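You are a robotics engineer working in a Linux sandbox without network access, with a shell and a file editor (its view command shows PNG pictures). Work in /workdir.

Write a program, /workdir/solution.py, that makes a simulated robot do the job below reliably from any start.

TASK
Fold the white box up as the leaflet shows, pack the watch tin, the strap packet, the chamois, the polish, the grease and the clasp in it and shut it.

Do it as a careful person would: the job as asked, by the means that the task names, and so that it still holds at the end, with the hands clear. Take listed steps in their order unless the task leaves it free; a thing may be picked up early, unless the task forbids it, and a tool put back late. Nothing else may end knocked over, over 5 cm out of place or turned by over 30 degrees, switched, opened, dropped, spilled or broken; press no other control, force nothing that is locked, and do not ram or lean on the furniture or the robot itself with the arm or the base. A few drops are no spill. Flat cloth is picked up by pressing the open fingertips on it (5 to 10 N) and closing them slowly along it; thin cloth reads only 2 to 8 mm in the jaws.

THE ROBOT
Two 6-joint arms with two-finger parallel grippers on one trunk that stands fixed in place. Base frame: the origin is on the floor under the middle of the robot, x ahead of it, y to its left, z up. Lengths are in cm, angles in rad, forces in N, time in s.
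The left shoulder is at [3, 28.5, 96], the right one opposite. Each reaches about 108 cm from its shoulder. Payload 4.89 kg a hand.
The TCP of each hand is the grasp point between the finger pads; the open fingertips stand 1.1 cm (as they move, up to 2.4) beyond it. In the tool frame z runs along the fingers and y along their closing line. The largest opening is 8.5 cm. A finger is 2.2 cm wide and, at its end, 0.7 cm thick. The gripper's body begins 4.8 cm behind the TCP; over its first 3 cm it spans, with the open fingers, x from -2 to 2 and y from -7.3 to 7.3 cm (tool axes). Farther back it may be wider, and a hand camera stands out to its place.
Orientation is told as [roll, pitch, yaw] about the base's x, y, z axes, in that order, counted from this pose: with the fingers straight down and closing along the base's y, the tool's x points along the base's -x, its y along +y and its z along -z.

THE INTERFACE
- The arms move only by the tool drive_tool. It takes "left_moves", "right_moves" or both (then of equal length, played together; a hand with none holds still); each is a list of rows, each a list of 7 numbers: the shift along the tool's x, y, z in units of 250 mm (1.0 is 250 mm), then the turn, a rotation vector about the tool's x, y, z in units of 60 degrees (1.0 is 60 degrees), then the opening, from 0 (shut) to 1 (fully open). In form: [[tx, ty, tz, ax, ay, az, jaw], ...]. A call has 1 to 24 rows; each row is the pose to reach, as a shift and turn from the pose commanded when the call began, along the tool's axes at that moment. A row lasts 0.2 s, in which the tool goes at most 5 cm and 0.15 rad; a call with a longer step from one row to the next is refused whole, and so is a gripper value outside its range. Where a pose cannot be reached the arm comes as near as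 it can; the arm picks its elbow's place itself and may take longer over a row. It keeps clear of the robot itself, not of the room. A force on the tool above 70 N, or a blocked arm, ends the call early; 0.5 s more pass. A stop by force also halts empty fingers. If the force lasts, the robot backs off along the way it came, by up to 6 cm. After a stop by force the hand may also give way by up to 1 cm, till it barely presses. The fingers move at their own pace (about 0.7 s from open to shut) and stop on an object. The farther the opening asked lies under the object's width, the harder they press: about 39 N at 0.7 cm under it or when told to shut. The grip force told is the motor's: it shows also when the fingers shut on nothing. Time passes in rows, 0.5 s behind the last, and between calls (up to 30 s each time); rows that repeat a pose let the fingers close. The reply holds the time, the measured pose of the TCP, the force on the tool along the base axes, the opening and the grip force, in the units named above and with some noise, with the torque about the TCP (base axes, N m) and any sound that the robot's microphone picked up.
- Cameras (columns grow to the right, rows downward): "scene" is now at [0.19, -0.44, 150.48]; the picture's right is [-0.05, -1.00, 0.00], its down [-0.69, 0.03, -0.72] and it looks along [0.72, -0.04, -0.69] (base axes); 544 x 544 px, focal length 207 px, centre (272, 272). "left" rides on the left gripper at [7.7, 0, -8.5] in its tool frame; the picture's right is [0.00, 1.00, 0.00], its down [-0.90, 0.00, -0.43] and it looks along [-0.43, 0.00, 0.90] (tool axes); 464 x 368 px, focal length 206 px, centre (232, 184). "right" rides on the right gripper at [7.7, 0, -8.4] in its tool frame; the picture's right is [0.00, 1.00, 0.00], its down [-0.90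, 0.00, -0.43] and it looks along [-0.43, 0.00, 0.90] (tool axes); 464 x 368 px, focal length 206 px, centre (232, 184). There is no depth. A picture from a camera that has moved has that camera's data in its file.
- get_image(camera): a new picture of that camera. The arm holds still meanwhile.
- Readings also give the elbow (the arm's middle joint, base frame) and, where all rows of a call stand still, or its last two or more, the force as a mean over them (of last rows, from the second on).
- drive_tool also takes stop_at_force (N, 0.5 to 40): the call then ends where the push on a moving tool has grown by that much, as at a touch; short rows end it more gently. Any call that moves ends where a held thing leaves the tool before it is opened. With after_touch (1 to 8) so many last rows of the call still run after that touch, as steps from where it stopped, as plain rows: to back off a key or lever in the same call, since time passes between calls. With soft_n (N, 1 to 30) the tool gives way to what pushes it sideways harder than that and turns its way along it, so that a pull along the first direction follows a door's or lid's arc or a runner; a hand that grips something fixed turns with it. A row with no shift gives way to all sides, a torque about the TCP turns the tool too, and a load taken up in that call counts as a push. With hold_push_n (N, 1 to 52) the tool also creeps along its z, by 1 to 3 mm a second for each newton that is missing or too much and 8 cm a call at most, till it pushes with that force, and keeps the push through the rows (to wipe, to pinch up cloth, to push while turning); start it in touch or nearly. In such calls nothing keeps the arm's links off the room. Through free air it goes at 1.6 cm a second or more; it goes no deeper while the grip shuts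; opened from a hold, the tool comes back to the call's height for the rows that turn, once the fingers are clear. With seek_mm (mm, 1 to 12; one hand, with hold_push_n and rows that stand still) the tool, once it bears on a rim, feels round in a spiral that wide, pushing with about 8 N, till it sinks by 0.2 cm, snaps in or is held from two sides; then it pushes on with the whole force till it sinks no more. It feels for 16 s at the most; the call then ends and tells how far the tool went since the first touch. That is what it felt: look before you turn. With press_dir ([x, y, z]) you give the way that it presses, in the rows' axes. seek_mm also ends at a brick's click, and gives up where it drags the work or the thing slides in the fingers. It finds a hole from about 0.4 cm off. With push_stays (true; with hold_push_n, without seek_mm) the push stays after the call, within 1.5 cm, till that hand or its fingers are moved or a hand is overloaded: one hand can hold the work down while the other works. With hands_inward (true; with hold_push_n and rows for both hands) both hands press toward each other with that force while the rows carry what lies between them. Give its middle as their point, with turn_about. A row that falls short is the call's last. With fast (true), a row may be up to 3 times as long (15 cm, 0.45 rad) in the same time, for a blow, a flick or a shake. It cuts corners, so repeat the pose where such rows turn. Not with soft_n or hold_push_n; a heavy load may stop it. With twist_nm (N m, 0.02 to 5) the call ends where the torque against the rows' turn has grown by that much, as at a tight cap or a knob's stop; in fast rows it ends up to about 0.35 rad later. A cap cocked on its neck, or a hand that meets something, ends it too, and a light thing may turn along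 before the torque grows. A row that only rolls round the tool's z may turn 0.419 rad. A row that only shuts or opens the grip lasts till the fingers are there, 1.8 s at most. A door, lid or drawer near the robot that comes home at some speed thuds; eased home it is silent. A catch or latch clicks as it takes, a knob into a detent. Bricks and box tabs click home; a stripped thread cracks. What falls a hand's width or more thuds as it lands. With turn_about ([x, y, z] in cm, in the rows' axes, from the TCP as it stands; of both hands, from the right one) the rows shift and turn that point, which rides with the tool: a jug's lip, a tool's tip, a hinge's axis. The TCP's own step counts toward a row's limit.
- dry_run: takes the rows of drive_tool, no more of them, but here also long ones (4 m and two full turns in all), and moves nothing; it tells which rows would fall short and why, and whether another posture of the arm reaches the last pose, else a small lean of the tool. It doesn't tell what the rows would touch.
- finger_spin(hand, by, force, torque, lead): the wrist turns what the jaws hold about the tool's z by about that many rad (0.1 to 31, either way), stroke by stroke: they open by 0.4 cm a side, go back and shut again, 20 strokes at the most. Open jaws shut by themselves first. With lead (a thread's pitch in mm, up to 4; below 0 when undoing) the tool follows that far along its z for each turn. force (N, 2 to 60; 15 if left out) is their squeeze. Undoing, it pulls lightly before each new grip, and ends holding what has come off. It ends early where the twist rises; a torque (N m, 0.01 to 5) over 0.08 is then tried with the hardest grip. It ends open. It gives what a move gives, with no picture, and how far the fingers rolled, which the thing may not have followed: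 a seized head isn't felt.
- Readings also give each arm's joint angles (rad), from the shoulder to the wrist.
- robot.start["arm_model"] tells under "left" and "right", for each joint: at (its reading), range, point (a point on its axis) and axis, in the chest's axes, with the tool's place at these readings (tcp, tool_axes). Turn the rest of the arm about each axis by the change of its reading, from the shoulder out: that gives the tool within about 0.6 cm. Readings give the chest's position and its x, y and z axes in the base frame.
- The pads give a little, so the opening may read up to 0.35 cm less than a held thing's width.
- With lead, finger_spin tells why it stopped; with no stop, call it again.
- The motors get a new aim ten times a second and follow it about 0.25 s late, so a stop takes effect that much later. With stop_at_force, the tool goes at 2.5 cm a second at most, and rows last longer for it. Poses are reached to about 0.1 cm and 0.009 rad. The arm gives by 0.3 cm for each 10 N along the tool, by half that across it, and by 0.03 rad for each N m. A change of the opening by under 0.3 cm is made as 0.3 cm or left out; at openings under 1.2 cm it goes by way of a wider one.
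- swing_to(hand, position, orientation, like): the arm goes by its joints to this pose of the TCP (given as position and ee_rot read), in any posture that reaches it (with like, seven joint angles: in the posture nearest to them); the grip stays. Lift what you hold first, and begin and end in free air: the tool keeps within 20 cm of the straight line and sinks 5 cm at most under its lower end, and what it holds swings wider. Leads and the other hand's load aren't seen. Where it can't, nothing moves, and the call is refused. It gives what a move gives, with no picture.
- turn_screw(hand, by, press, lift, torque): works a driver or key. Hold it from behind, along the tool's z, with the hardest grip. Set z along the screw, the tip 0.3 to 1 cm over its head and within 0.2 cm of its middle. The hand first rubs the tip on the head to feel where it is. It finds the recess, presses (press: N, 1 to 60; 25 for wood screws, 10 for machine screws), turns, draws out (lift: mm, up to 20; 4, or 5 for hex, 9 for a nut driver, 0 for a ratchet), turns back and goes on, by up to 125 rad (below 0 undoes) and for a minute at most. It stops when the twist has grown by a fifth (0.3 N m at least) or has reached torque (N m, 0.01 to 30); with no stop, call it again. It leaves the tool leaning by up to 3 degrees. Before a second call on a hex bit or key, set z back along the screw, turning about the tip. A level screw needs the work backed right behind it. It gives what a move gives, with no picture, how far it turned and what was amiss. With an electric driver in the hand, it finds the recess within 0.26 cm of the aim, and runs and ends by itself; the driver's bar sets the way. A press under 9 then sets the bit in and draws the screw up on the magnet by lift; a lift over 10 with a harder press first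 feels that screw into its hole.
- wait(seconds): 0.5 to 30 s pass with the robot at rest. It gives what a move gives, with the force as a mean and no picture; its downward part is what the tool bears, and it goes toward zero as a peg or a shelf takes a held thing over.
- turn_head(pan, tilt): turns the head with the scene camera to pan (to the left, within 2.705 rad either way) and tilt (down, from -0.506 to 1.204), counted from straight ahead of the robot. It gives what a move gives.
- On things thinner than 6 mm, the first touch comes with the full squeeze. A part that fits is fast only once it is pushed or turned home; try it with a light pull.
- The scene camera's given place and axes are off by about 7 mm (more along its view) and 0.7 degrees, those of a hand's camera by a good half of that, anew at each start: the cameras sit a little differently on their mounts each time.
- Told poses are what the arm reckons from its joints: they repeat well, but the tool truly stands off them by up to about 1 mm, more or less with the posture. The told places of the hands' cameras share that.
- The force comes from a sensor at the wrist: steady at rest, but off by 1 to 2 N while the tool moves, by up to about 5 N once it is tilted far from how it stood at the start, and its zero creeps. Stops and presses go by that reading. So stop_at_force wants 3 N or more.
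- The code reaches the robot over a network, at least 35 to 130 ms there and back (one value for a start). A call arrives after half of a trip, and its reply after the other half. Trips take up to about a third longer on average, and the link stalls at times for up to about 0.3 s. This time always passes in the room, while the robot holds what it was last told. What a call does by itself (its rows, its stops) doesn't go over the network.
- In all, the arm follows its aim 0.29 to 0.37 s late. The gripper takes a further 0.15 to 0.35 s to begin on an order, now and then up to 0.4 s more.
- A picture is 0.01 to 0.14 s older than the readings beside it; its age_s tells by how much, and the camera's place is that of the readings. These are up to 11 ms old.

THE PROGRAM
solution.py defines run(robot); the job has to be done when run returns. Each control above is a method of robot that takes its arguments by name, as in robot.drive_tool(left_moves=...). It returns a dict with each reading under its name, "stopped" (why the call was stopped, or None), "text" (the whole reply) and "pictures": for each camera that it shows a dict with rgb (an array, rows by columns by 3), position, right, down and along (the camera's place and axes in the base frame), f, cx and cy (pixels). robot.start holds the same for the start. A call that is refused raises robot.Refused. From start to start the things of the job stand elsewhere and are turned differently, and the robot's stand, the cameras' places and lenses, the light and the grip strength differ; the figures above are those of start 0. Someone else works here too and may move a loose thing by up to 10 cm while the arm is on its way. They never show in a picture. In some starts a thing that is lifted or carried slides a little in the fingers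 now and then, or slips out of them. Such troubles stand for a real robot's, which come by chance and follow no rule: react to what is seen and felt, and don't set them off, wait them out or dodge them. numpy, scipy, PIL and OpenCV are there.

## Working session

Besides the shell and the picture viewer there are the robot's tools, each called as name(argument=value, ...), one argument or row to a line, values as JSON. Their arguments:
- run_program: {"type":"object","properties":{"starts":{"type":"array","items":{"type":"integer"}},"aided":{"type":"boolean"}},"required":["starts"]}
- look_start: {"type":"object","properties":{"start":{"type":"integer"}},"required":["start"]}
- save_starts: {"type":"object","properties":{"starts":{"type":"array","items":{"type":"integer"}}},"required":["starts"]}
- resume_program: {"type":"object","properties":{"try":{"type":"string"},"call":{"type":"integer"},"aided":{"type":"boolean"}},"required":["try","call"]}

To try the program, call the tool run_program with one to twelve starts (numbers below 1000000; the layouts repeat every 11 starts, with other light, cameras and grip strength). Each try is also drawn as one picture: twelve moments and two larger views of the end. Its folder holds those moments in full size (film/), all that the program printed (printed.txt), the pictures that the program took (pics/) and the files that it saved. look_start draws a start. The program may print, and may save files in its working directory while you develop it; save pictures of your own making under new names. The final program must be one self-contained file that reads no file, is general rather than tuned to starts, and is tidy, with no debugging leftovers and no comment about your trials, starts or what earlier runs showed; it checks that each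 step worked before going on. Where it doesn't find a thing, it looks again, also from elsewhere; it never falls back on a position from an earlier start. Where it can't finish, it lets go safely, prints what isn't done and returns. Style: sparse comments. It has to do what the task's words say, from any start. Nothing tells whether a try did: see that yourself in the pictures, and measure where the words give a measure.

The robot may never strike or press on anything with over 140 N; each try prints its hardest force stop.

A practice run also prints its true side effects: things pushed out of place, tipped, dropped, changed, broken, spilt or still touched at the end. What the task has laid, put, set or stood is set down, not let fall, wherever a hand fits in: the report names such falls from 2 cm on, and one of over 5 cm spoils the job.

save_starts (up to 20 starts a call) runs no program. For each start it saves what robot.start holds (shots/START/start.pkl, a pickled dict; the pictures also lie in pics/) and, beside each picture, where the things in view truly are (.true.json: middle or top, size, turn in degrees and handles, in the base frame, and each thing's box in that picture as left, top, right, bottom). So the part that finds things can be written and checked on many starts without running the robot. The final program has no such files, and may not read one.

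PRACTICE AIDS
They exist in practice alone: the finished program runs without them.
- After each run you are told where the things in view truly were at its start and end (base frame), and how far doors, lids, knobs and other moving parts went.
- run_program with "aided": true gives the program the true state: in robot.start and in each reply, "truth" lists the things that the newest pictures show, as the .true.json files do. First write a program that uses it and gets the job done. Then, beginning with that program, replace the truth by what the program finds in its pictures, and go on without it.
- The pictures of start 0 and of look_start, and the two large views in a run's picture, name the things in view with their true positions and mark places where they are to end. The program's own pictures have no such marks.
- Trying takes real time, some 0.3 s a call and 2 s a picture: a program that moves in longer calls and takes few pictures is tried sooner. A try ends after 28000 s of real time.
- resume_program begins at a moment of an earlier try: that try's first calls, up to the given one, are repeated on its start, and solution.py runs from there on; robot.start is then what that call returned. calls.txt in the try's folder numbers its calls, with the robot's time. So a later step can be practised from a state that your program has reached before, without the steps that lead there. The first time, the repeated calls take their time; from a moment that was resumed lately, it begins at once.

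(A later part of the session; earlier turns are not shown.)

```bash
cd /workdir; cat src/c_sight.py
```

```text
def sample(image, px):
    """The image's values at the pixel positions px."""
    px = np.asarray(px, np.float32)
    values = cv2.remap(image, px.reshape(len(px), -1, 2), None, cv2.INTER_LINEAR, borderValue=0)
    return values.reshape(px.shape[:-1] + image.shape[2:])


def fill(mask, corners):
    cv2.fillConvexPoly(mask, cv2.convexHull(np.int32(np.clip(corners, -2000, 4000) * 16)), 1, shift=4)


def disc(radius):
    return cv2.getStructuringElement(cv2.MORPH_ELLIPSE, (2 * int(radius) + 1,) * 2)


def ramp(x, zero, one):
    return np.clip((x - zero) / (one - zero), 0, 1)


def rim_samples():
    """Points along the panels' outlines: the panel's number, the point and the outline's normal."""
    samples = []
    for number, panel in enumerate(PANELS.values()):
        corners = np.array([(*p, 0) for p in panel[3]])
        for a, b in zip(corners, np.roll(corners, 1, axis=0)):
            normal = np.cross(unit(b - a), Z)
            normal *= np.sign(normal @ (a - corners.mean(axis=0)))
            n = int(norm(b - a) / 0.6)
            samples += [(number, a + (b - a) * (k + 1) / (n + 1), normal) for k in range(n)]
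    return [np.array(column) for column in zip(*samples)]


RIM_PANEL, RIM_POINT, RIM_NORMAL = rim_samples()
Edges = namedtuple('Edges', 'panel point px normal')


class Camera:
    """mount corrects a camera's told place (cm) and axes (degrees) and tells how far bright things
    bleed outward (pixels). wood is the colour in which it shows the table."""

    def __init__(self):
        self.mount, self.wood = np.zeros(7), None


class View:
    """A picture, with the robot's own parts masked out and its tints counted from the table's."""

    def __init__(self, picture, camera, balls):
        rgb = np.asarray(picture['rgb'], np.float32)
        self.place, self.mount = np.array(picture['position']), camera.mount
        self.axes = np.column_stack([picture[k] for k in ('right', 'down', 'along')])
        self.f, self.centre = picture['f'], np.array([picture['cx'], picture['cy']]) - 0.5
        self.free = np.ones(rgb.shape[:2], np.float32)
        for ball in balls:
            self.hide(ball)
        light = np.log(cv2.GaussianBlur(rgb, (0, 0), 0.7) + 5)
        if camera.wood is None:
            camera.wood = np.median(light[np.abs(light[..., 0] - light[..., 2] - 0.55) < 0.25], axis=0)
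        red, green, blue = cv2.split(light - camera.wood)
        self.red, self.yellow, self.light, self.blue = red - green, green - blue, green, rgb[..., 2].copy()
        self.slope = np.dstack(np.gradient(blue)[::-1]) * self.free[..., None]
        self.brown = ramp(red - blue, -0.27, -0.15) * self.free
        self.pale = ramp(blue, -0.25, 0.1) * (self.free - self.brown)

    def hide(self, ball):
        to = ball[:3] - self.place
        if norm(to) > ball[3] + 1.5:
            ring = np.array([(cos(a), sin(a), 0) for a in range(0, 360, 30)]) @ frame(to, U + V + Z).T
            seen = (to + ring * ball[3] / np.sqrt(1 - (ball[3] / norm(to)) ** 2)) @ self.axes
            if seen[:, 2].max() > 1:
                cover = np.zeros(self.free.shape, np.uint8)
                fill(cover, seen[:, :2] / np.maximum(seen[:, 2:], 0.5) * self.f + self.centre)
                self.free[cover > 0] = 0

    def project(self, points):
        seen = (points - self.place - self.axes @ self.mount[:3]) @ self.axes @ rot(self.mount[3:6])
        return seen[..., :2] / np.maximum(seen[..., 2:], 0.5) * self.f + self.centre

    def on_plane(self, points, z):
        """Where the lines of sight through the points meet the height z."""
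        return self.place + (points - self.place) * ((z - self.place[2]) / (points[:, 2:] - self.place[2]))

    def outline(self, box):
        """Where the outline of the box's white faces should show. The card's cut edges are brown."""
        R, t = box.placements()
        face = CARD * (np.einsum('ki,ki->k', self.place - t, R[:, :, 2]) > CARD / 2)
        mask = np.zeros(np.multiply(self.free.shape, 2), np.uint8)
        for corners, top in zip(box.solids(), face > 0):
            fill(mask, self.project(np.split(corners, 2)[int(top)]) * 2)
        point = RIM_POINT + np.outer(face[RIM_PANEL], Z)
        px, along, out = (self.project(box.locate(RIM_PANEL, point + 0.05 * d))
                          for d in (0, np.cross(RIM_NORMAL, Z), RIM_NORMAL))
        normal = (along - px)[:, ::-1] * [1, -1]
        normal *= np.sign(np.sum(normal * (out - px), axis=1, keepdims=True)) / (norm(normal, axis=1, keepdims=True) + 1e-9)
        across = px[:, None] + normal[:, None] * np.array([-4, -2, 1.2, 4.5])[:, None]
        keep = (sample(mask, across * 2) == [1, 1, 0, 0]).all(axis=1) & (sample(self.free, across) > 0.99).all(axis=1)
        return Edges(RIM_PANEL[keep], point[keep], px[keep], normal[keep])

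    def match(self, box, reach):
        """The outline's points, moved to the nearest steps from card to something darker, and which have one."""
        edges = self.outline(box)
        if len(edges.px) < 2:
            return edges, np.zeros(len(edges.px), bool)
        offsets = np.arange(-reach - 3, reach + 3.1, 0.5)
        line = edges.px[:, None] + edges.normal[:, None] * offsets[:, None]
        along = edges.normal[:, None, ::-1] * [1, -1]
        blue = sum(sample(self.blue, line + along * k) for k in (-1, 0, 1)) / 3
        inside, outside = np.minimum(blue[:, :-12], blue[:, 2:-10]), np.maximum(blue[:, 12:], blue[:, 10:-2])
        good = (inside - outside > 0.2 * inside) & (sample(self.pale, line)[:, :-12] > 0.5)
        good &= sample(self.free, line)[:, 12:] > 0.99
        slope = blue[:, 3:-7] - blue[:, 7:-3]
        strength = slope[:, 1:-1] * good * (slope[:, 1:-1] >= np.maximum(slope[:, :-2], slope[:, 2:]))
        rows, best = np.arange(len(blue)), strength.argmax(axis=1)
        before, at, after = (slope[rows, best + k] for k in range(3))
        shift = offsets[best + 6] + 0.25 * (after - before) / np.maximum(2 * at - before - after, 1e-3)
        return edges._replace(px=edges.px + edges.normal * shift[:, None]), strength[rows, best] > 0

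    def misfit(self, box, edges):
        seen = self.project(box.locate(edges.panel, edges.point))
        return np.sum((edges.px - seen) * edges.normal, axis=1) - self.mount[6]

    def contrast(self, box):
        """How much of the outline has card inside it and table outside."""
        edges = self.outline(box)
        line = edges.px[:, None] + edges.normal[:, None] * np.array([-5, -2.5, 2.5, 5])[:, None]
        return np.sum(sample(self.pale - self.brown, line) @ [1, 1, -1, -1]) if len(line) else 0

    def rim_score(self, box, panel):
        """How much of the panel's upper rim lies along edges in the picture."""
        mine = RIM_PANEL == list(PANELS).index(panel)
        a, b = (box.locate(RIM_PANEL[mine], RIM_POINT[mine] + Z * CARD / 2 + k * np.cross(RIM_NORMAL[mine], Z))
                for k in (-0.3, 0.3))
        height, a, b = a[:, 2] - box.state['z'], self.project(a), self.project(b)
        length = norm(b - a, axis=1) + 1e-9
        along = (b - a) / length[:, None]
        normal = along[:, ::-1] * [1, -1]
        slope = sample(self.slope, (a + b)[:, None] / 2 + normal[:, None] * np.linspace(-1.5, 1.5, 5)[:, None])
        across, lengthwise = (np.abs(np.einsum('kij,kj->ki', slope, d)) for d in (normal, along))
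        weight = (height > 0.4 * height.max()) * np.minimum(length / 3, 1)
        return np.tanh(np.maximum(across - 2 * lengthwise, 0).mean(axis=1) / 0.05) @ weight


PLACE = dict(x=3, y=3, yaw=5)
MOUNT_DOUBT = np.array([0.4, 0.4, 0.4, 0.4, 0.4, 0.4, 0.2])


def fit(box, views, doubt, mounts=(), reaches=(9, 5, 3, 2)):
    """Refines the entries of the box's state that doubt names, and the given camera mounts, so that
    the outline meets the pictures' edges. Returns the share of the outline that does."""
    names = list(doubt)
    spread = np.concatenate([[doubt[k] for k in names]] + [MOUNT_DOUBT] * len(mounts))
    prior = np.concatenate([[box.state[k] for k in names]] + [np.zeros(7)] * len(mounts))
    values = np.concatenate([prior[:len(names)], *mounts])

    def misfit(values):
        box.state.update(zip(names, values))
        for mount, new in zip(mounts, values[len(names):].reshape(-1, 7)):
            mount[:] = new
        return np.concatenate([view.misfit(box, edges) for view, (edges, _) in zip(views, matches)])

    for reach in reaches:
        matches = [view.match(box, reach) for view in views]
        found = np.concatenate([ok for _, ok in matches])
        J = np.column_stack([misfit(values + d) for d in np.eye(len(values)) * 0.01])
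        error = misfit(values)
        J, step = (J - error[:, None]) / 0.01, np.zeros(len(values))
        for scale in (1, 0.5, 0.3, 0.25, 0.25):
            weight = found / (1 + ((error + J @ step) / (scale * reach)) ** 2) ** 2
            step = -np.linalg.solve(J.T * weight @ J + np.diag(spread ** -2.0),
                                    J.T * weight @ error + (values - prior) / spread ** 2)
        values = values + step
        error = misfit(values)
    return np.sum(found & (np.abs(error) < 1)) / max(len(error), 60)


def measure(box, views, panel, angles):
    """Sets the panel to that of the angles at which it shows best."""
    box.state[panel] = max(angles, key=lambda a: sum(v.rim_score(box.changed({panel: a}), panel) for v in views))


def measure_lid(box, views):
    choices = [dict(back=back, lid=lid) for back in range(0, 96, 5) for lid in range(0, 101, 5)
               if -50 < back - lid < 70]
    box.state |= max(choices, key=lambda angles: sum(v.contrast(box.changed(angles)) for v in views))


class Grid:
    """A square patch of a level plane."""

    def __init__(self, middle, half, cell):
        self.cell, self.corner = cell, np.subtract(middle[:2], half)
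        steps = np.arange(0, 2 * half + cell / 2, cell)
        self.points = np.stack(np.meshgrid(self.corner[0] + steps, self.corner[1] + steps, middle[2]), -1)[:, :, 0]

    def px(self, points):
        return (np.asarray(points)[..., :2] - self.corner) / self.cell

    def lay(self, view, image):
        return sample(image, view.project(self.points))

    def mean(self, views, image):
        """The mean of the views' images, each counting by how sharply it shows the place."""
        total = weights = 0
        for view in views:
            to = view.place - self.points
            weight = self.lay(view, view.free) * (to[..., 2] / norm(to, axis=2) ** 2 * 40) ** 4
            total, weights = total + weight * self.lay(view, image(view)), weights + weight
        return np.float32(total / (weights + 1e-6))

    def mask(self, solids):
        mask = np.zeros(self.points.shape[:2], np.uint8)
        for corners in solids:
            fill(mask, self.px(corners))
        return mask


def search(box, views, turns, radius):
    """Moves the box to where its outline shows best, within the radius, and tells how well."""
    ground, patch = Grid(box.origin, radius + 45, 0.5), Grid(box.origin, 45, 0.5)
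    groups = [[view] for view in views] if any(box.state[name] for name in PANELS) else [views]
    evidence = [ground.mean(group, lambda v: v.pale - v.brown) for group in groups]
    best = -np.inf
    for turn in turns:
        solids, score = box.changed(dict(yaw=box.state['yaw'] + turn)).solids(), 0
        for group, seen in zip(groups, evidence):
            mask = patch.mask(group[0].on_plane(corners, box.state['z']) for corners in solids)
            band = 2.0 * mask - cv2.erode(mask, disc(3)) - cv2.dilate(mask, disc(3))
            score += cv2.matchTemplate(seen, np.float32(band), cv2.TM_CCORR)
        _, top, _, at = cv2.minMaxLoc(score)
        if top > best:
            best, move = top, dict(zip(('x', 'y', 'yaw'), (*np.multiply(at, 0.5) - radius, turn)))
    box.state.update({k: box.state[k] + by for k, by in move.items()})
    return best
```

```bash
cd /workdir; cat src/d_fold.py
```

```text
WORKING_LID = 44, 34


def outward(a):
    """The direction of a panel of the box's front that is folded up by a."""
    return np.array([0, -cos(a), sin(a)])


def backward(a):
    return np.array([0, cos(a), sin(a)])


def on_inner_wall(front, rolled, r, top_most=75):
    """The point of the inner wall's outside at r from its crease."""
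    crease = [0, -HALF_V, CARD / 2] + WALL * outward(front) + TOP * outward(front + min(rolled, top_most))
    return crease + r * outward(front + rolled) - CARD / 2 * outward(front + rolled + 90)


def on_lid(back, lid, r, inward=0, u=0):
    crease = [u, HALF_V, CARD / 2] + WALL * backward(back)
    return crease + r * backward(back + lid) + inward * backward(back + lid + 90)


class Folder:
    """The hand motions that fold the box. The card springs back, so each crease is overbent."""

    def __init__(self, rig, box):
        self.rig, self.box = rig, box

    def touch_floor(self, s, u, v, lean):
        R = frame(-Z * cos(lean) + s * V * sin(lean), -s * V)
        self.rig.go(s, self.box.at([u, v, 10], R), self.box.at([u, v, 1.8], R, step=3))
        if self.rig.go(s, self.box.at([u, v, -0.8], R, step=0.3), stop_at_force=4):
            raise Failed('the fingers did not meet the card')

    def hold_floor(self, s, u, v, lean=15):
        self.touch_floor(s, u, v, lean)
        self.rig.press(s, 26, 5, push_stays=True)

    def drag(self, s, by):
        self.touch_floor(s, 0, 1, 15)
        self.rig.go(s, *[self.rig.shifted(s, 0)] * 3, self.rig.shifted(s, by * 1.08, step=0.8), hold_push_n=8)
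        self.rig.rise(s, 10)

    def carry(self, s, stations):
        """Takes the box by its raised side s and slides it through the stations."""
        rig, box, a = self.rig, self.box, self.box.state['side', s]
        up, root = s * U * cos(a) + Z * sin(a), np.array([s * HALF_U, 4, CARD / 2])
        R = box.frame(-up, -V)
        rig.go(s, box.at(root + up * 9, R, 3.4), box.at(root + up * 2, R, 3.4, 2))
        rig.grip(s, 0)
        if rig.gap(s) > 0.12:
            p, R = box.local(rig.aim[s].p), box.axes.T @ R
            ways = [Way(at.world(p + Z * 0.25), at.axes @ R) for at in stations]
            rig.go(s, *ways, ways[-1], Way(stations[-1].world(p)))
            box.state |= stations[-1].state
        rig.grip(s, 2.55)
        rig.go(s, rig.shifted(s, -7 * rig.aim[s].R[:, 2], step=3))

    def fold_side(self, s, v):
        """A fingertip comes up under the side at v, where it overhangs the table, and lays it over."""
        box = self.box

        def behind(a, step=1.4):
            lean, r = np.clip((150 - a) * 0.6, 0, 30), np.interp(a, [60, 110], [3.7, 4.2])
            p = [s * (HALF_U + r * cos(a) + 0.15 * sin(a)), np.interp(a, [50, 120], [v, 1.5]),
                 0.15 + r * sin(a) - 0.15 * cos(a)]
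            return box.at(p, box.frame(-Z * cos(lean) - s * U * sin(lean), s * U), step=step, edge=-1.1)

        R = behind(0).R
        under = [box.at([s * u, v, z], R, step=step, edge=-1.1)
                 for u, z, step in ((17, 9, 4.5), (17, 1, 4.5), (16.5, -1.5, 1.5), (15.3, -2, 1), (14.2, -1, 1))]
        self.rig.go(s, *under, *map(behind, range(0, 131, 10)), *[behind(a, 1) for a in np.linspace(135, 172, 7)])
        self.rig.go(s, *map(behind, (160, 150, 140, 130, 120, 110, 100, 93, 86, 79, 72, 60)),
                    box.at([s * 14.5, 1.5, 10], R))

    def fold_ear(self, s, e):
        """The inner finger sweeps the ear round, then the jaws close on it and the side."""
        box, out, along = self.box, s * U, e * V
        R, gap = box.frame(-Z, -V), 1.2 if e > 0 else 2.2

        def sweep(a, clear=0):
            p = [s * (HALF_U + 0.3), e * 8.2, 2] + 3.6 * (along * cos(a) - out * sin(a))
            p += (0.15 + clear) * (out * cos(a) + along * sin(a))
            return p + out * (3.8 + 0.38 * np.clip(3 * cos(a), -1, 1)) + along * 1.1 * np.clip(3 * sin(a), -1, 1)

        pinch = np.array([s * (HALF_U + 0.15 - gap / 2), e * 5.2, 2])
        self.rig.go(s, box.at(sweep(-50, 1.5) + Z * 7, R, 6.8), box.at(sweep(-50, 1.5), R, 6.8),
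                    *[box.at(sweep(a), R, 6.8, 1.8) for a in np.linspace(-50, 135, 12)],
                    box.at(pinch + out * 0.5, R, 5.3, 1), *[box.at(pinch, R, gap, 1)] * 4)
        self.rig.go(s, *[box.at(pinch + out * 0.3, R, 3.8, 1)] * 2, box.at(pinch + out * 0.3 + Z * 7, R, 3.8, 2))

    def brace(self, s):
        """One finger presses the floor down while the other keeps the side upright."""
        R = self.box.frame(-Z * cos(20) - V * sin(20), -V)
        self.rig.go(s, *[self.box.at([s * u, 5.5, z], R, 7, step, -1.1)
                         for u, z, step in ((8.75, 9, 4.5), (8.75, 1.2, 2), (6.95, 1, 0.6), (6.95, 0.4, 0.3))])
        self.rig.press(s, 35, push_stays=True)

    def unbrace(self, s):
        out = self.box.axes @ U * s * 0.6
        self.rig.go(s, self.rig.shifted(s, out + Z * 1.8, step=1), self.rig.shifted(s, out + Z * 10))
        self.rig.sync(s)

    def roll_wall(self, s):
        """One finger raises the front wall and tips its top over while the other keeps the side
        upright. Then the jaws turn across the wall and close on it, which folds the inner wall down."""
        box = self.box

        def spread(p, swing, tilt, gap=OPEN, step=1, pitch=0, on_side=False):
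            flat = np.array([s * cos(swing), sin(swing), 0])
            y, z = flat * cos(tilt) - Z * sin(tilt), -Z * cos(tilt) - flat * sin(tilt)
            x = np.array([s * sin(swing), -cos(swing), 0])
            p = np.array(p, float)
            if on_side:
                p[0] = s * (HALF_U + 0.15 + 1.1 * abs(sin(swing))) - y[0] * (gap + 0.38)
            return box.at(p + y * (gap / 2 + 0.38), box.frame(z * cos(pitch) - x * sin(pitch), x), gap, step)

        def pusher(front, rolled, r, tilt):
            return on_inner_wall(front, rolled, r) + [s * 6.6, -1.15, 0.38 * sin(tilt)]

        ways = [spread([s * 6.6, v, z], 0, 0, step=step, pitch=30)
                for v, z, step in ((-22.5, 9, 4.5), (-22.5, -2, 3), (-19.2, -1.9, 1))]
        for f in np.linspace(0, 1, 11):
            p = pusher(80 * f, 0, 3.3, 0) - Z * 0.55 * (1 - f)
            ways.append(spread(p, 38 * f, 36 * f, step=1.6, pitch=30 - 15 * f))
        p = pusher(90, 0, 3, 36)
        self.rig.go(s, *ways, spread(p, 38, 36, pitch=15))
        self.rig.go(s, spread(p, 38, 36, step=0.4, pitch=15, on_side=True))

        ways = []
        for rolled in range(10, 81, 10):
            p = pusher(90, rolled, np.interp(rolled, [0, 30, 60, 80], [3, 3.8, 4.3, 5]), 25)
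            tilt, rest = np.degrees(np.arcsin(np.clip((p[2] - 3.4) / 8.9, 0.1, 0.62))), max(0, 1 - rolled / 60)
            ways.append(spread(p, 38 * rest, tilt, step=0.4, pitch=15 * rest, on_side=True))
        self.rig.go(s, *ways)
        p = np.array([s * (HALF_U + 0.05 - 8.88 * cos(tilt)), p[1] + 0.1, p[2] - 0.2])
        self.rig.go(s, spread(p, 0, tilt, step=0.3), *[spread(p, a, -6) for a in (0, -30, -60, -90)],
                    spread(p, -90, 15))

        def astride(rolled):
            inside = on_inner_wall(90, rolled, np.interp(rolled, [80, 130, 180], [4.2, 3.3, 2.6]), 65) + U * p[0]
            across = inside - [p[0], -HALF_V - 0.2, np.interp(rolled, [90, 140], [3.4, 2.5])]
            tilt = np.degrees(np.arcsin(unit(across)[2]))
            return spread(inside + unit(across) * 0.38, -90, tilt, norm(across), 0.3)

        self.rig.go(s, *[astride(82)] * 4)
        for first, last in ((85, 120), (125, 150), (155, 165), (170, 180)):
            self.rig.go(s, *[astride(a)._replace(jaw=astride(a + 5).jaw) for a in range(first, last + 1, 5)])

    def seat_tabs(self, s):
        """The jaws steer the tabs over their slots and let go; the palm then pushes them home."""
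        rig, box = self.rig, self.box
        R = box.frame(-Z * cos(55) - s * U * sin(55), -s * U)
        rig.heard = ''
        for v in (-8.05, -7.85, -8.25):
            rig.go(s, box.at([s * 0.4, v, 2.8], R, 1.36, 0.3))
            for force, jaw in ((8, 1.36), (8, 0.4), (22, 0.4), (25, 1.36), (42, 1.36), (52, 1.36)):
                if rig.heard.count('click') < 2:
                    rig.press(s, force, jaw=jaw)
            if 'click' in rig.heard:
                break
        rig.go(s, box.at([0, -8.3, 3.6], R, 2.1, 0.6))
        rig.rise(s, 6)

    def hold_front_top(self, s, force):
        box, R = self.box, self.box.frame(-Z * cos(62) + V * sin(62), -V)
        self.rig.go(s, box.at([-s * 2, -8.15, 9], R), box.at([-s * 2, -8.15, 5.6], R, 0, 1.5, 1.1))
        self.rig.press(s, force, 7, push_stays=True)

    def lid_finger(self, s, p, slope, u, clear=0):
        """A fingertip from side s behind the point p of the lid."""
        behind = backward(slope - 90) * (0.15 + 0.8 * sin(slope) + clear)
        under = np.interp(slope, [0, 60, 100], [2.6, 1.6, 0]) * max(0, cos(slope))
        R = self.box.frame(-Z * cos(40) - s * U * sin(40), s * U)
        return self.box.at(p + s * u * U + behind - Z * under, R, 0, 3)

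    def lid_stroke(self, s, slope, r=None):
        r = r or np.interp(slope, [40, 160], [11.5, 9.5])
        back = min(90, slope * 0.7)
        return self.lid_finger(s, on_lid(back, slope - back, r), slope, 11.5)

    def pinch_front(self, s):
        box, R = self.box, self.box.frame(-Z, -s * U)
        p = np.array([s * 2, -8.29, 1.8])
        self.rig.go(s, box.at(p + Z * 6, R, 3), box.at(p, R, 3, 2))
        self.rig.go(s, box.at(p, R, 0.85))
        self.rig.grip(s, 0)
        self.expect_card(s, 3)

    def expect_card(self, s, layers=1):
        if abs(self.rig.gap(s) - layers * CARD) > 0.1 + 0.08 * layers:
            raise Failed(f'the {NAME[s]} hand did not get hold of the card')

    def lift_lid(self, s, advance):
        """Hand s, on the front wall, tips the box so that the other can get under the lid, and then
        moves the box farther onto the table."""
        rig, box, other, held = self.rig, self.box, -s, self.rig.aim[s]
        pivot = np.array([0, -8.8, 0])

        def carried(tilt, dv, dz=0.4):
            Q = rot(box.axes @ U * tilt)
            return Way(box.world(pivot + [0, dv, dz]) + Q @ (held.p - box.world(pivot)), Q @ held.R, 0, 2)

        p = pivot + Z * 0.4 + 30.25 * backward(15)
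        beside = self.lid_finger(other, p, 15, 16.5, 1.5)
        rig.go(other, box.at([other * 19, 19, 12], beside.R))
        rig.go(s, carried(0, 0), carried(15, 0))
        rig.go(other, beside, self.lid_finger(other, p, 15, 12.3, 1.5))
        paths = {s: [], other: []}
        for f in np.linspace(0, 1, 22)[1:]:
            tilt = 15 * (1 - f)
            p = pivot + [0, advance * f, 0.4] + 17.45 * backward(tilt) + WALL * backward(tilt + 72 * f)
            paths[s].append(carried(tilt, advance * f))
            paths[other].append(self.lid_finger(other, p + 8 * backward(tilt + 100 * f), tilt + 100 * f, 12.3 - f))
        rig.move(paths)
        rig.go(s, carried(0, advance, 0))
        box.state['x'], box.state['y'], _ = box.world(V * advance)
        rig.go(other, *[self.lid_stroke(other, a, 8) for a in range(90, 29, -10)], self.lid_stroke(other, 22))
        rig.grip(s, 3)
        rig.rise(s, 7)

    def crease_lid(self, s):
        """Bends the back wall and the lid well forward, so that they stay up."""
        self.rig.go(s, *[self.lid_stroke(s, a) for a in range(30, 161, 10)])
        self.rig.go(s, *[self.lid_stroke(s, a) for a in range(150, 59, -10)],
                    self.box.at([s * 20, 17, 15], self.rig.aim[s].R))

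    def catch_lid(self, s, r, u):
        """Waypoints that bring the open jaws round the resting lid's edge, r up from its hinge."""
        back, lid = self.box.state['back'], self.box.state['lid']
        z = -unit(s * U + 0.4 * backward(back + lid + 90) + 0.35 * backward(back + lid))
        R = self.box.frame(z, -backward(back + lid))
        return [self.box.at(on_lid(back, lid, r, u=s * u) - z * away, R, 6.8, step) for away, step in ((9, 4.5), (0, 2))]

    def bend_flap(self, s):
        box, back, lid = self.box, *WORKING_LID

        def pinch(bent, eased=0, jaw=0, away=0, step=2):
            runs = backward(back + lid - 2 * eased + bent)
            z = -unit(runs + s * U)
            p = on_lid(back - eased, lid - eased, LID, u=s * 5) + runs * 2 - z * away
            return box.at(p, box.frame(z, s * U - runs), jaw, step)

        self.rig.go(s, *self.catch_lid(s, LID + 2, 5.3), pinch(0, 0, 6.8, step=1))
        self.rig.go(s, *[pinch(0, jaw=0.85)] * 4, *[pinch(0)] * 3)
        self.expect_card(s)
        self.rig.go(s, *[pinch(a, a / 7) for a in range(10, 121, 10)])
        self.rig.go(s, *[pinch(a, (a - 77) / 2.4) for a in range(110, 59, -10)], *[pinch(60, -7, 3.8)] * 3,
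                    pinch(60, -4, 3.8, 8, 3))

    def fold_wings(self):
        """Each wing is bent, pressed flat on the lid and set upright while the other hand holds the lid."""
        rig, box, back, lid = self.rig, self.box, *WORKING_LID

        def pinch(s, bent, jaw=0, away=0, step=2):
            runs = s * U * cos(bent) + backward(back + lid + 90) * sin(bent)
            z = -backward(back + lid) * cos(44) - runs * sin(44)
            return box.at(on_lid(back, lid, 8, u=s * 9.7) + runs * 1.9 - z * away, box.frame(z, runs), jaw, step)

        def clamp(s, u, outer, inner, step=1, r=8.5):
            p = on_lid(back, lid, r, (outer + inner) / 2, s * u)
            return box.at(p, pinch(s, 0).R, inner - outer, step, -1.1)

        def beside(s, way):
            return way._replace(p=way.p + box.axes @ [s * 11, -5, 5], step=4.5)

        rig.move({s: [*self.catch_lid(s, 9, 10.3), pinch(s, 0, 6.8, step=1)] for s in NAME})
        rig.move({s: [pinch(s, 0, 0.85)] * 4 + [pinch(s, 0)] * 3 for s in NAME})
        for s in NAME:
            self.expect_card(s)
            rig.go(s, *[pinch(s, a) for a in np.linspace(8, 108, 14)])
            rig.go(s, *[pinch(s, a) for a in np.linspace(100, 58, 6)], *[pinch(s, 58, 2.55)] * 3,
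                   pinch(s, 58, 2.55, 5, 3), clamp(s, 15.5, -2, 2.1, 3, 11), clamp(s, 13, -2, 2.1, 3))
            rig.go(s, clamp(s, 9.2, -2, 2.3, 0.7), clamp(s, 8.8, -0.7, 2.3, 0.7), clamp(s, 7.5, -0.3, 2.3, 0.7))
            rig.go(s, clamp(s, 7, -0.2, 1.7), clamp(s, 6.6, -0.2, 1), *[clamp(s, 6.4, 0.1, 0.1)] * (5 if s < 0 else 20))
        for s in NAME:
            eased = ((6.4, 1.4), (6.4, 1.4), (6.5, 2.6), (6.7, 3.6), (7, 4.6), (7.5, 5.5), (10, 5.5))
            rig.go(s, *[clamp(s, u, -0.3, inner) for u, inner in eased], clamp(s, 13, -0.5, 5.5, 2),
                   clamp(s, 15, -0.5, 5.5, 3, 11))
            rig.go(s, pinch(s, 93, 4.7, 7, 3), pinch(s, 93, 4.7), *[pinch(s, 93, 0.85)] * 3, *[pinch(s, 93)] * 3)
        rig.move({s: [pinch(s, 93, 2.55)] * 4 + [pinch(s, 93, 2.55, 7, 3), beside(s, pinch(s, 93, 2.55, 7))]
                  for s in NAME})

    def shut_lid(self, s):
        """Hand s holds the box, then tucks the flap in. The other stands the back wall up, which takes
        the wings inside, and keeps it upright with one finger while its second finger lowers the lid."""
        rig, box, other, u = self.rig, self.box, -s, -s * 8.3

        def push(back, lid, gap=0, roll=0, clear=0, out=0, r=7, step=1.2):
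            p = on_lid(back, lid, r, -0.15 - clear, u + other * out)
            p += backward(-roll) * (gap / 2 + 0.75 * np.clip((180 - back - lid - roll) / 30, 0, 1))
            return box.at(p, box.frame(-backward(90 - roll) * cos(42) + s * U * sin(42), -s * U), gap, step, 1.1)

        def corner(lid, clear=0, behind=0):
            span = [0, HALF_V + 0.2 + behind, 3.3 + clear] - on_lid(90, lid, 7, -0.15 - clear)
            return push(90, lid, norm(span), np.degrees(np.arctan2(-span[2], span[1])), clear)

        def finger(u, v, z, step, edge=0):
            return box.at([u, v, z], box.frame(-Z * cos(8) + V * sin(8), -V), 0, step, edge)

        def on_flap(bent, dv=0, step=0.6):
            end = on_lid(90, 65, LID) + FLAP * backward(155 + bent)
            return finger(u * 0.75, end[1] - 0.25 + dv, max(5.35, end[2] - 1), step, -1.1)

        back, lid = box.state['back'] - 5, box.state['lid'] - 5
        rig.go(other, push(back, lid, clear=2, out=12, r=8, step=4.5), push(back, lid, clear=2, out=4, step=3),
               push(back, lid, clear=2))
        self.hold_front_top(s, 25)
        rig.go(other, *[push(b, 24.5) for b in (40, 55, 70, 82, 91)])
        opening = ((26, 2, 8), (28, 4, 16), (30, 6, 24), (36, 8, 30), (45, 8.4, 33), (55, 8.2, 35))
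        rig.go(other, *[push(91, *step) for step in opening], *[corner(65)] * 2)
        rig.go(s, rig.shifted(s, box.axes @ [0, -0.3, 1.3], step=1), rig.shifted(s, box.axes @ [0, -5, 2], step=2),
               on_flap(60, -3, 2), on_flap(55, -0.5))
        rig.sync(s)
        rig.go(s, *map(on_flap, range(60, 106, 9)))
        rig.move({s: [finger(u * 0.75, -7.35, z, 2, -1.1) for z in (6, 5.5, 5.35, 5.35, 5.35, 5.35)],
                  other: [corner(a) for a in (68, 71, 74, 77, 80, 82)]})
        rig.go(s, finger(u * 0.75, -9.5, 6, 1), finger(u * 0.5, -9.5, 10, 2), finger(0, -6.3, 9.5, 2),
               finger(0, -6.3, 4.85, 0.6))
        rig.go(other, corner(82, 0.5, 0.5), Way(corner(82, 4, 1).p + box.axes @ [other * 12, 0, 6], step=4))
        rig.rise(s, 10)
```

```bash
cd /workdir; cat src/e_things.py src/f_porter.py
```

```text
class Table:
    """The table's top, as a rectangle square to the robot, and what stands tall on it."""

    def __init__(self, views, box):
        self.z = box.state['z']
        self.grid = grid = Grid((85, 0, self.z), 70, 0.5)
        card = cv2.dilate(grid.mask(box.solids()), disc(2))
        top = cv2.morphologyEx(np.uint8(grid.mean(views, lambda v: v.brown) > 0.5) | card, cv2.MORPH_OPEN, disc(4))
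        parts = cv2.connectedComponents(top)[1]
        rows, columns = np.nonzero(parts == parts[tuple(np.int32(grid.px(box.origin))[::-1])])
        xs = np.array([np.percentile(columns[rows == k], (0, 100)) for k in np.unique(rows)])
        ys = np.array([np.percentile(rows[columns == k], (0, 100)) for k in np.unique(columns)])
        self.low = grid.corner + grid.cell * (np.array([np.median(xs[:, 0]), np.median(ys[:, 0])]) - 0.5)
        self.high = grid.corner + grid.cell * np.array([np.percentile(xs[:, 1], 75), np.median(ys[:, 1])])
        self.edge = self.low[0]
        bare = np.max([grid.lay(view, view.brown) for view in views], axis=0) > 0.5
        covered = np.uint8(self.holds(grid.points, 1) & ~bare & (card == 0))
        self.tall = cv2.dilate(cv2.erode(covered, disc(8)), disc(12)) & covered
        foot = grid.points[self.tall > cv2.erode(self.tall, disc(1))][::2]
        self.obstacles = np.vstack([foot + Z * z for z in range(1, 32, 2)])

    def holds(self, points, margin=0):
        return ((points[..., :2] > self.low + margin) & (points[..., :2] < self.high - margin)).all(axis=-1)

    def open_at(self, points):
        return self.holds(points) & (sample(self.tall, self.grid.px(points)) == 0)

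    def height_over(self, balls):
        x, _, z, radius = balls.T
        return np.min(np.hypot(np.maximum(0, self.edge - x), np.maximum(0, z - self.z)) - radius)


class Thing:
    """A packet or, if as long as wide, a round tin. p is the middle of its underside. In the box it
    gets the spot (u, v), with the jaws closing at the heading across."""

    def __init__(self, name, size, spot, across, colour):
        self.name, self.spot, self.across, self.colour = name, np.array([*spot, CARD]), across, colour
        self.length, self.width, self.height = size
        self.round, self.p, self.yaw = self.length == self.width, None, 0

    def rim(self, yaw, n=12):
        if self.round:
            return np.array([(cos(a), sin(a), 0) for a in np.arange(4 * n) * 90 / n]) * self.width / 2
        corners = np.array([(1, 1, 0), (-1, 1, 0), (-1, -1, 0), (1, -1, 0)]) * [self.length / 2, self.width / 2, 0]
        sides = zip(corners, np.roll(corners, -1, axis=0))
        return np.vstack([np.linspace(a, b, n, endpoint=False) for a, b in sides]) @ rot(Z * yaw).T

    def solid(self):
        return np.vstack([self.p + self.rim(self.yaw) + Z * z for z in (0, self.height)])

    def holds(self):
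        """The headings along which the jaws may close, and the width there."""
        if self.round:
            return [(a, self.width) for a in range(0, 360, 15)]
        sizes = ((90, self.width), (270, self.width), (0, self.length), (180, self.length))
        return [(self.yaw + a, size) for a, size in sizes if size < OPEN - 2]

    def find(self, views, around, radius, allowed):
        """Looks for its colour and the edge of its top face. True if they show."""
        cell = 0.1 if len(views) == 1 else 0.25
        half = np.ceil(self.length / 2 + 2)
        level = around + Z * self.height
        ground, patch = Grid(level, radius + half, cell), Grid(level, half, cell)
        colour = ground.mean(views, self.colour)
        slope = np.gradient(cv2.GaussianBlur(ground.mean(views, lambda v: v.light), (0, 0), 0.8))
        edges = doubled(slope[1] + 1j * slope[0], 0.25 * cell)
        n = len(patch.points) // 2
        allowed, best = allowed(ground.points[n:-n, n:-n]), 0
        for yaw in [0] if self.round else range(0, 180, 3):
            top = level + self.rim(yaw)
            sides = views[0].on_plane(top - Z * self.height, level[2]) if len(views) == 1 else top
            body = patch.mask([np.vstack([top, sides])])
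            ring = cv2.dilate(body, disc(1 / cell)) - body
            slope = np.gradient(cv2.GaussianBlur(np.float32(patch.mask([top])), (0, 0), 0.8))
            outline = doubled(slope[1] + 1j * slope[0], 0.3)
            score = cv2.matchTemplate(colour, np.float32(body / body.sum() - ring / ring.sum()), cv2.TM_CCORR)
            score += cv2.matchTemplate(edges, outline / norm(outline, axis=2).sum(), cv2.TM_CCORR) / 2
            _, top, _, at = cv2.minMaxLoc(cv2.GaussianBlur(score, (0, 0), 1) * allowed)
            if top > best:
                best, place = top, (around + [*(np.multiply(at, cell) - radius), 0], yaw)
        self.score = best
        if best > 0.25:
            self.p, self.yaw = place
        return best > 0.25


def doubled(slope, scale):
    """Slopes (as complex numbers) with their headings doubled, so that an edge's polarity drops out."""
    slope = slope ** 2 / (np.abs(slope) ** 2 + scale ** 2)
    return np.float32(np.dstack([slope.real, slope.imag]))


def things_to_pack():
    return [
        Thing('watch tin', (5.4, 5.4, 2.1), (5, -1.9), 90, lambda v: v.pale * ramp(v.light, -0.1, 0.2)),
        Thing('strap packet', (10, 2.8, 1.8), (-3.5, -1), 90,
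              lambda v: ramp(v.red, 0.04, 0.09) * ramp(v.red, 0.35, 0.25)),
        Thing('chamois', (6.2, 3.6, 1.7), (-4.2, 4.1), 0, lambda v: ramp(v.yellow, 0.15, 0.35) * ramp(v.red, 0.15, 0.05)),
        Thing('polish', (3.8, 3.8, 1.7), (4.8, 3.4), 0, lambda v: ramp(v.red, 0.25, 0.45)),
        Thing('grease', (3.4, 3.4, 1.7), (-3.8, -4.8), 0, lambda v: ramp(v.red, -0.28, -0.45) * ramp(v.yellow, -0.2, -0.1)),
        Thing('clasp', (4, 2.6, 1.7), (0.2, 3.7), 90, lambda v: ramp(v.yellow, -0.38, -0.55))]


Plan = namedtuple('Plan', 's look grasp width turn carry')


class Porter:
    """Picks things up and carries them low, so that one that slips does not fall far."""

    def __init__(self, rig, box, things):
        self.rig, self.box, self.things = rig, box, things

    def obstacles(self, but=None):
        card = self.box.locate(RIM_PANEL, RIM_POINT)
        middles = np.array([corners.mean(axis=0) for corners in self.box.solids()])[RIM_PANEL]
        card = np.vstack([middles + (card - middles) * f for f in (0.3, 0.65, 1)])
        others = [thing.solid() for thing in self.things if thing is not but and thing.p is not None]
        return KDTree(np.vstack([self.rig.table.obstacles, card[card[:, 2] > self.box.state['z'] + 1], *others]))

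    def grasps(self, thing, obstacles):
        """The grasps that an arm reaches and that have room, the upright and the roomy ones first."""
        rig, found = self.rig, []
        for s, (across, width), tilt in product(NAME, thing.holds(), (0, 10, -10, 20, -20, 35, 50)):
            side, low = rot(Z * across) @ V, 1.1 * sin(tilt)
            R = frame(side * sin(tilt) - Z * cos(tilt), side)
            way = tip_at(thing.p + Z * (0.3 + abs(low)) + side * 0.8 * low, R, width)
            stretch = norm(way.p - 24.2 * R[:, 2] - rig.arms[s].points[0]) + 0.085 * abs(tilt)
            for spare in (2.6, 1.2) if stretch < 91 else ():
                way = way._replace(jaw=min(OPEN, width + spare))
                room = clearance(hand_balls(way), obstacles)
                cost = abs(tilt) + 8 * (s * thing.p[1] > 0) - 6 * spare - 8 * min(room, 1.5)
                cost += 25 * (width > thing.width) + norm(turn_of(R @ rig.aim[s].R.T)) / 15
                if room > -0.45:
                    found.append((cost, s, way, across, width))
                    break
        return [grasp[1:] for grasp in sorted(found, key=lambda grasp: grasp[0])]

    def plan(self, thing, goals):
        """goals(s, across, width) gives the places and turns to choose from, and the way there."""
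        obstacles = self.obstacles(thing)
        for s, grasp, across, width in self.grasps(thing, obstacles)[:40]:
            carries = [(turn, [self.carried(thing, grasp, width, p, turn * min(1, k / 2)) for k, p in enumerate(stops)])
                       for stops, turn in goals(s, across, width)]
            carries = [(turn, ways) for turn, ways in carries if clearance(hand_balls(ways[-1]), obstacles) > -0.3]
            route = carries and self.rig.route(s, grasp._replace(p=grasp.p - 11 * grasp.R[:, 2]), obstacles, [grasp])
            for turn, carry in carries if route else ():
                if not self.rig.hindrance({s: [*route, grasp, *carry]}, 1, obstacles):
                    return Plan(s, route, grasp, width, turn, carry)
        return None

    def carried(self, thing, grasp, width, p, turn):
        Q = rot(Z * turn)
        return Way(p + Q @ (grasp.p - thing.p), Q @ grasp.R, width - 0.3, 3)

    def to_spots(self, thing, spots):
        def goals(s, across, width):
            base = self.rig.arms[s].points[0]
            near = [p for p in spots if norm((p - base)[:2]) < 84]
            for p, height in product(near[:40:8], (3, 7)):
                stops = [*np.linspace(thing.p, p, 3) + Z * height, p]
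                yield stops, wrap(heading(p - base) - heading(thing.p - base))
        return goals

    def to_box(self, thing):
        def goals(s, across, width):
            box, side = self.box, np.sign(self.box.local(thing.p)[0])
            gate, spot, start = box.world([side * 25, -1, 3]), box.world(thing.spot), thing.p + Z * 3
            low = [start, (start + gate) / 2, gate, box.world([side * 19, -1, 6.3])]
            high = [thing.p + Z * 6, thing.p + Z * 6.1]
            turn = wrap(box.state['yaw'] + thing.across - across, 180)
            for stops, by in product((low, high), (0, -180 * np.sign(turn), 180 * np.sign(turn))):
                if width == thing.width:
                    yield [*stops, spot + Z * 6, spot], turn + by
        return goals

    def take(self, thing, plan):
        rig, s = self.rig, plan.s
        rig.go(s, plan.grasp._replace(p=plan.grasp.p - 4 * plan.grasp.R[:, 2], step=3))
        if not rig.go(s, plan.grasp._replace(step=0.5), stop_at_force=6):
            raise Failed(f'a finger met something on its way to the {thing.name}')
        rig.grip(s, plan.width - 0.3)
        if not self.holding(s):
            raise Failed(f'the jaws missed the {thing.name}')

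    def holding(self, s):
        return self.rig.read(s, 'grasp_force') > 6

    def set_down(self, s, floor):
        """Lowers what the hand holds till it stands, at the latest when the TCP is at the height floor."""
        rig = self.rig
        if self.holding(s):
            drop = rig.aim[s].p[2] - floor
            rig.go(s, rig.shifted(s, -Z * max(0, drop - 1.4), step=0.5), rig.shifted(s, -Z * drop, step=0.15),
                   stop_at_force=4)
        rig.grip(s, min(OPEN, rig.gap(s) + 1.1))
```

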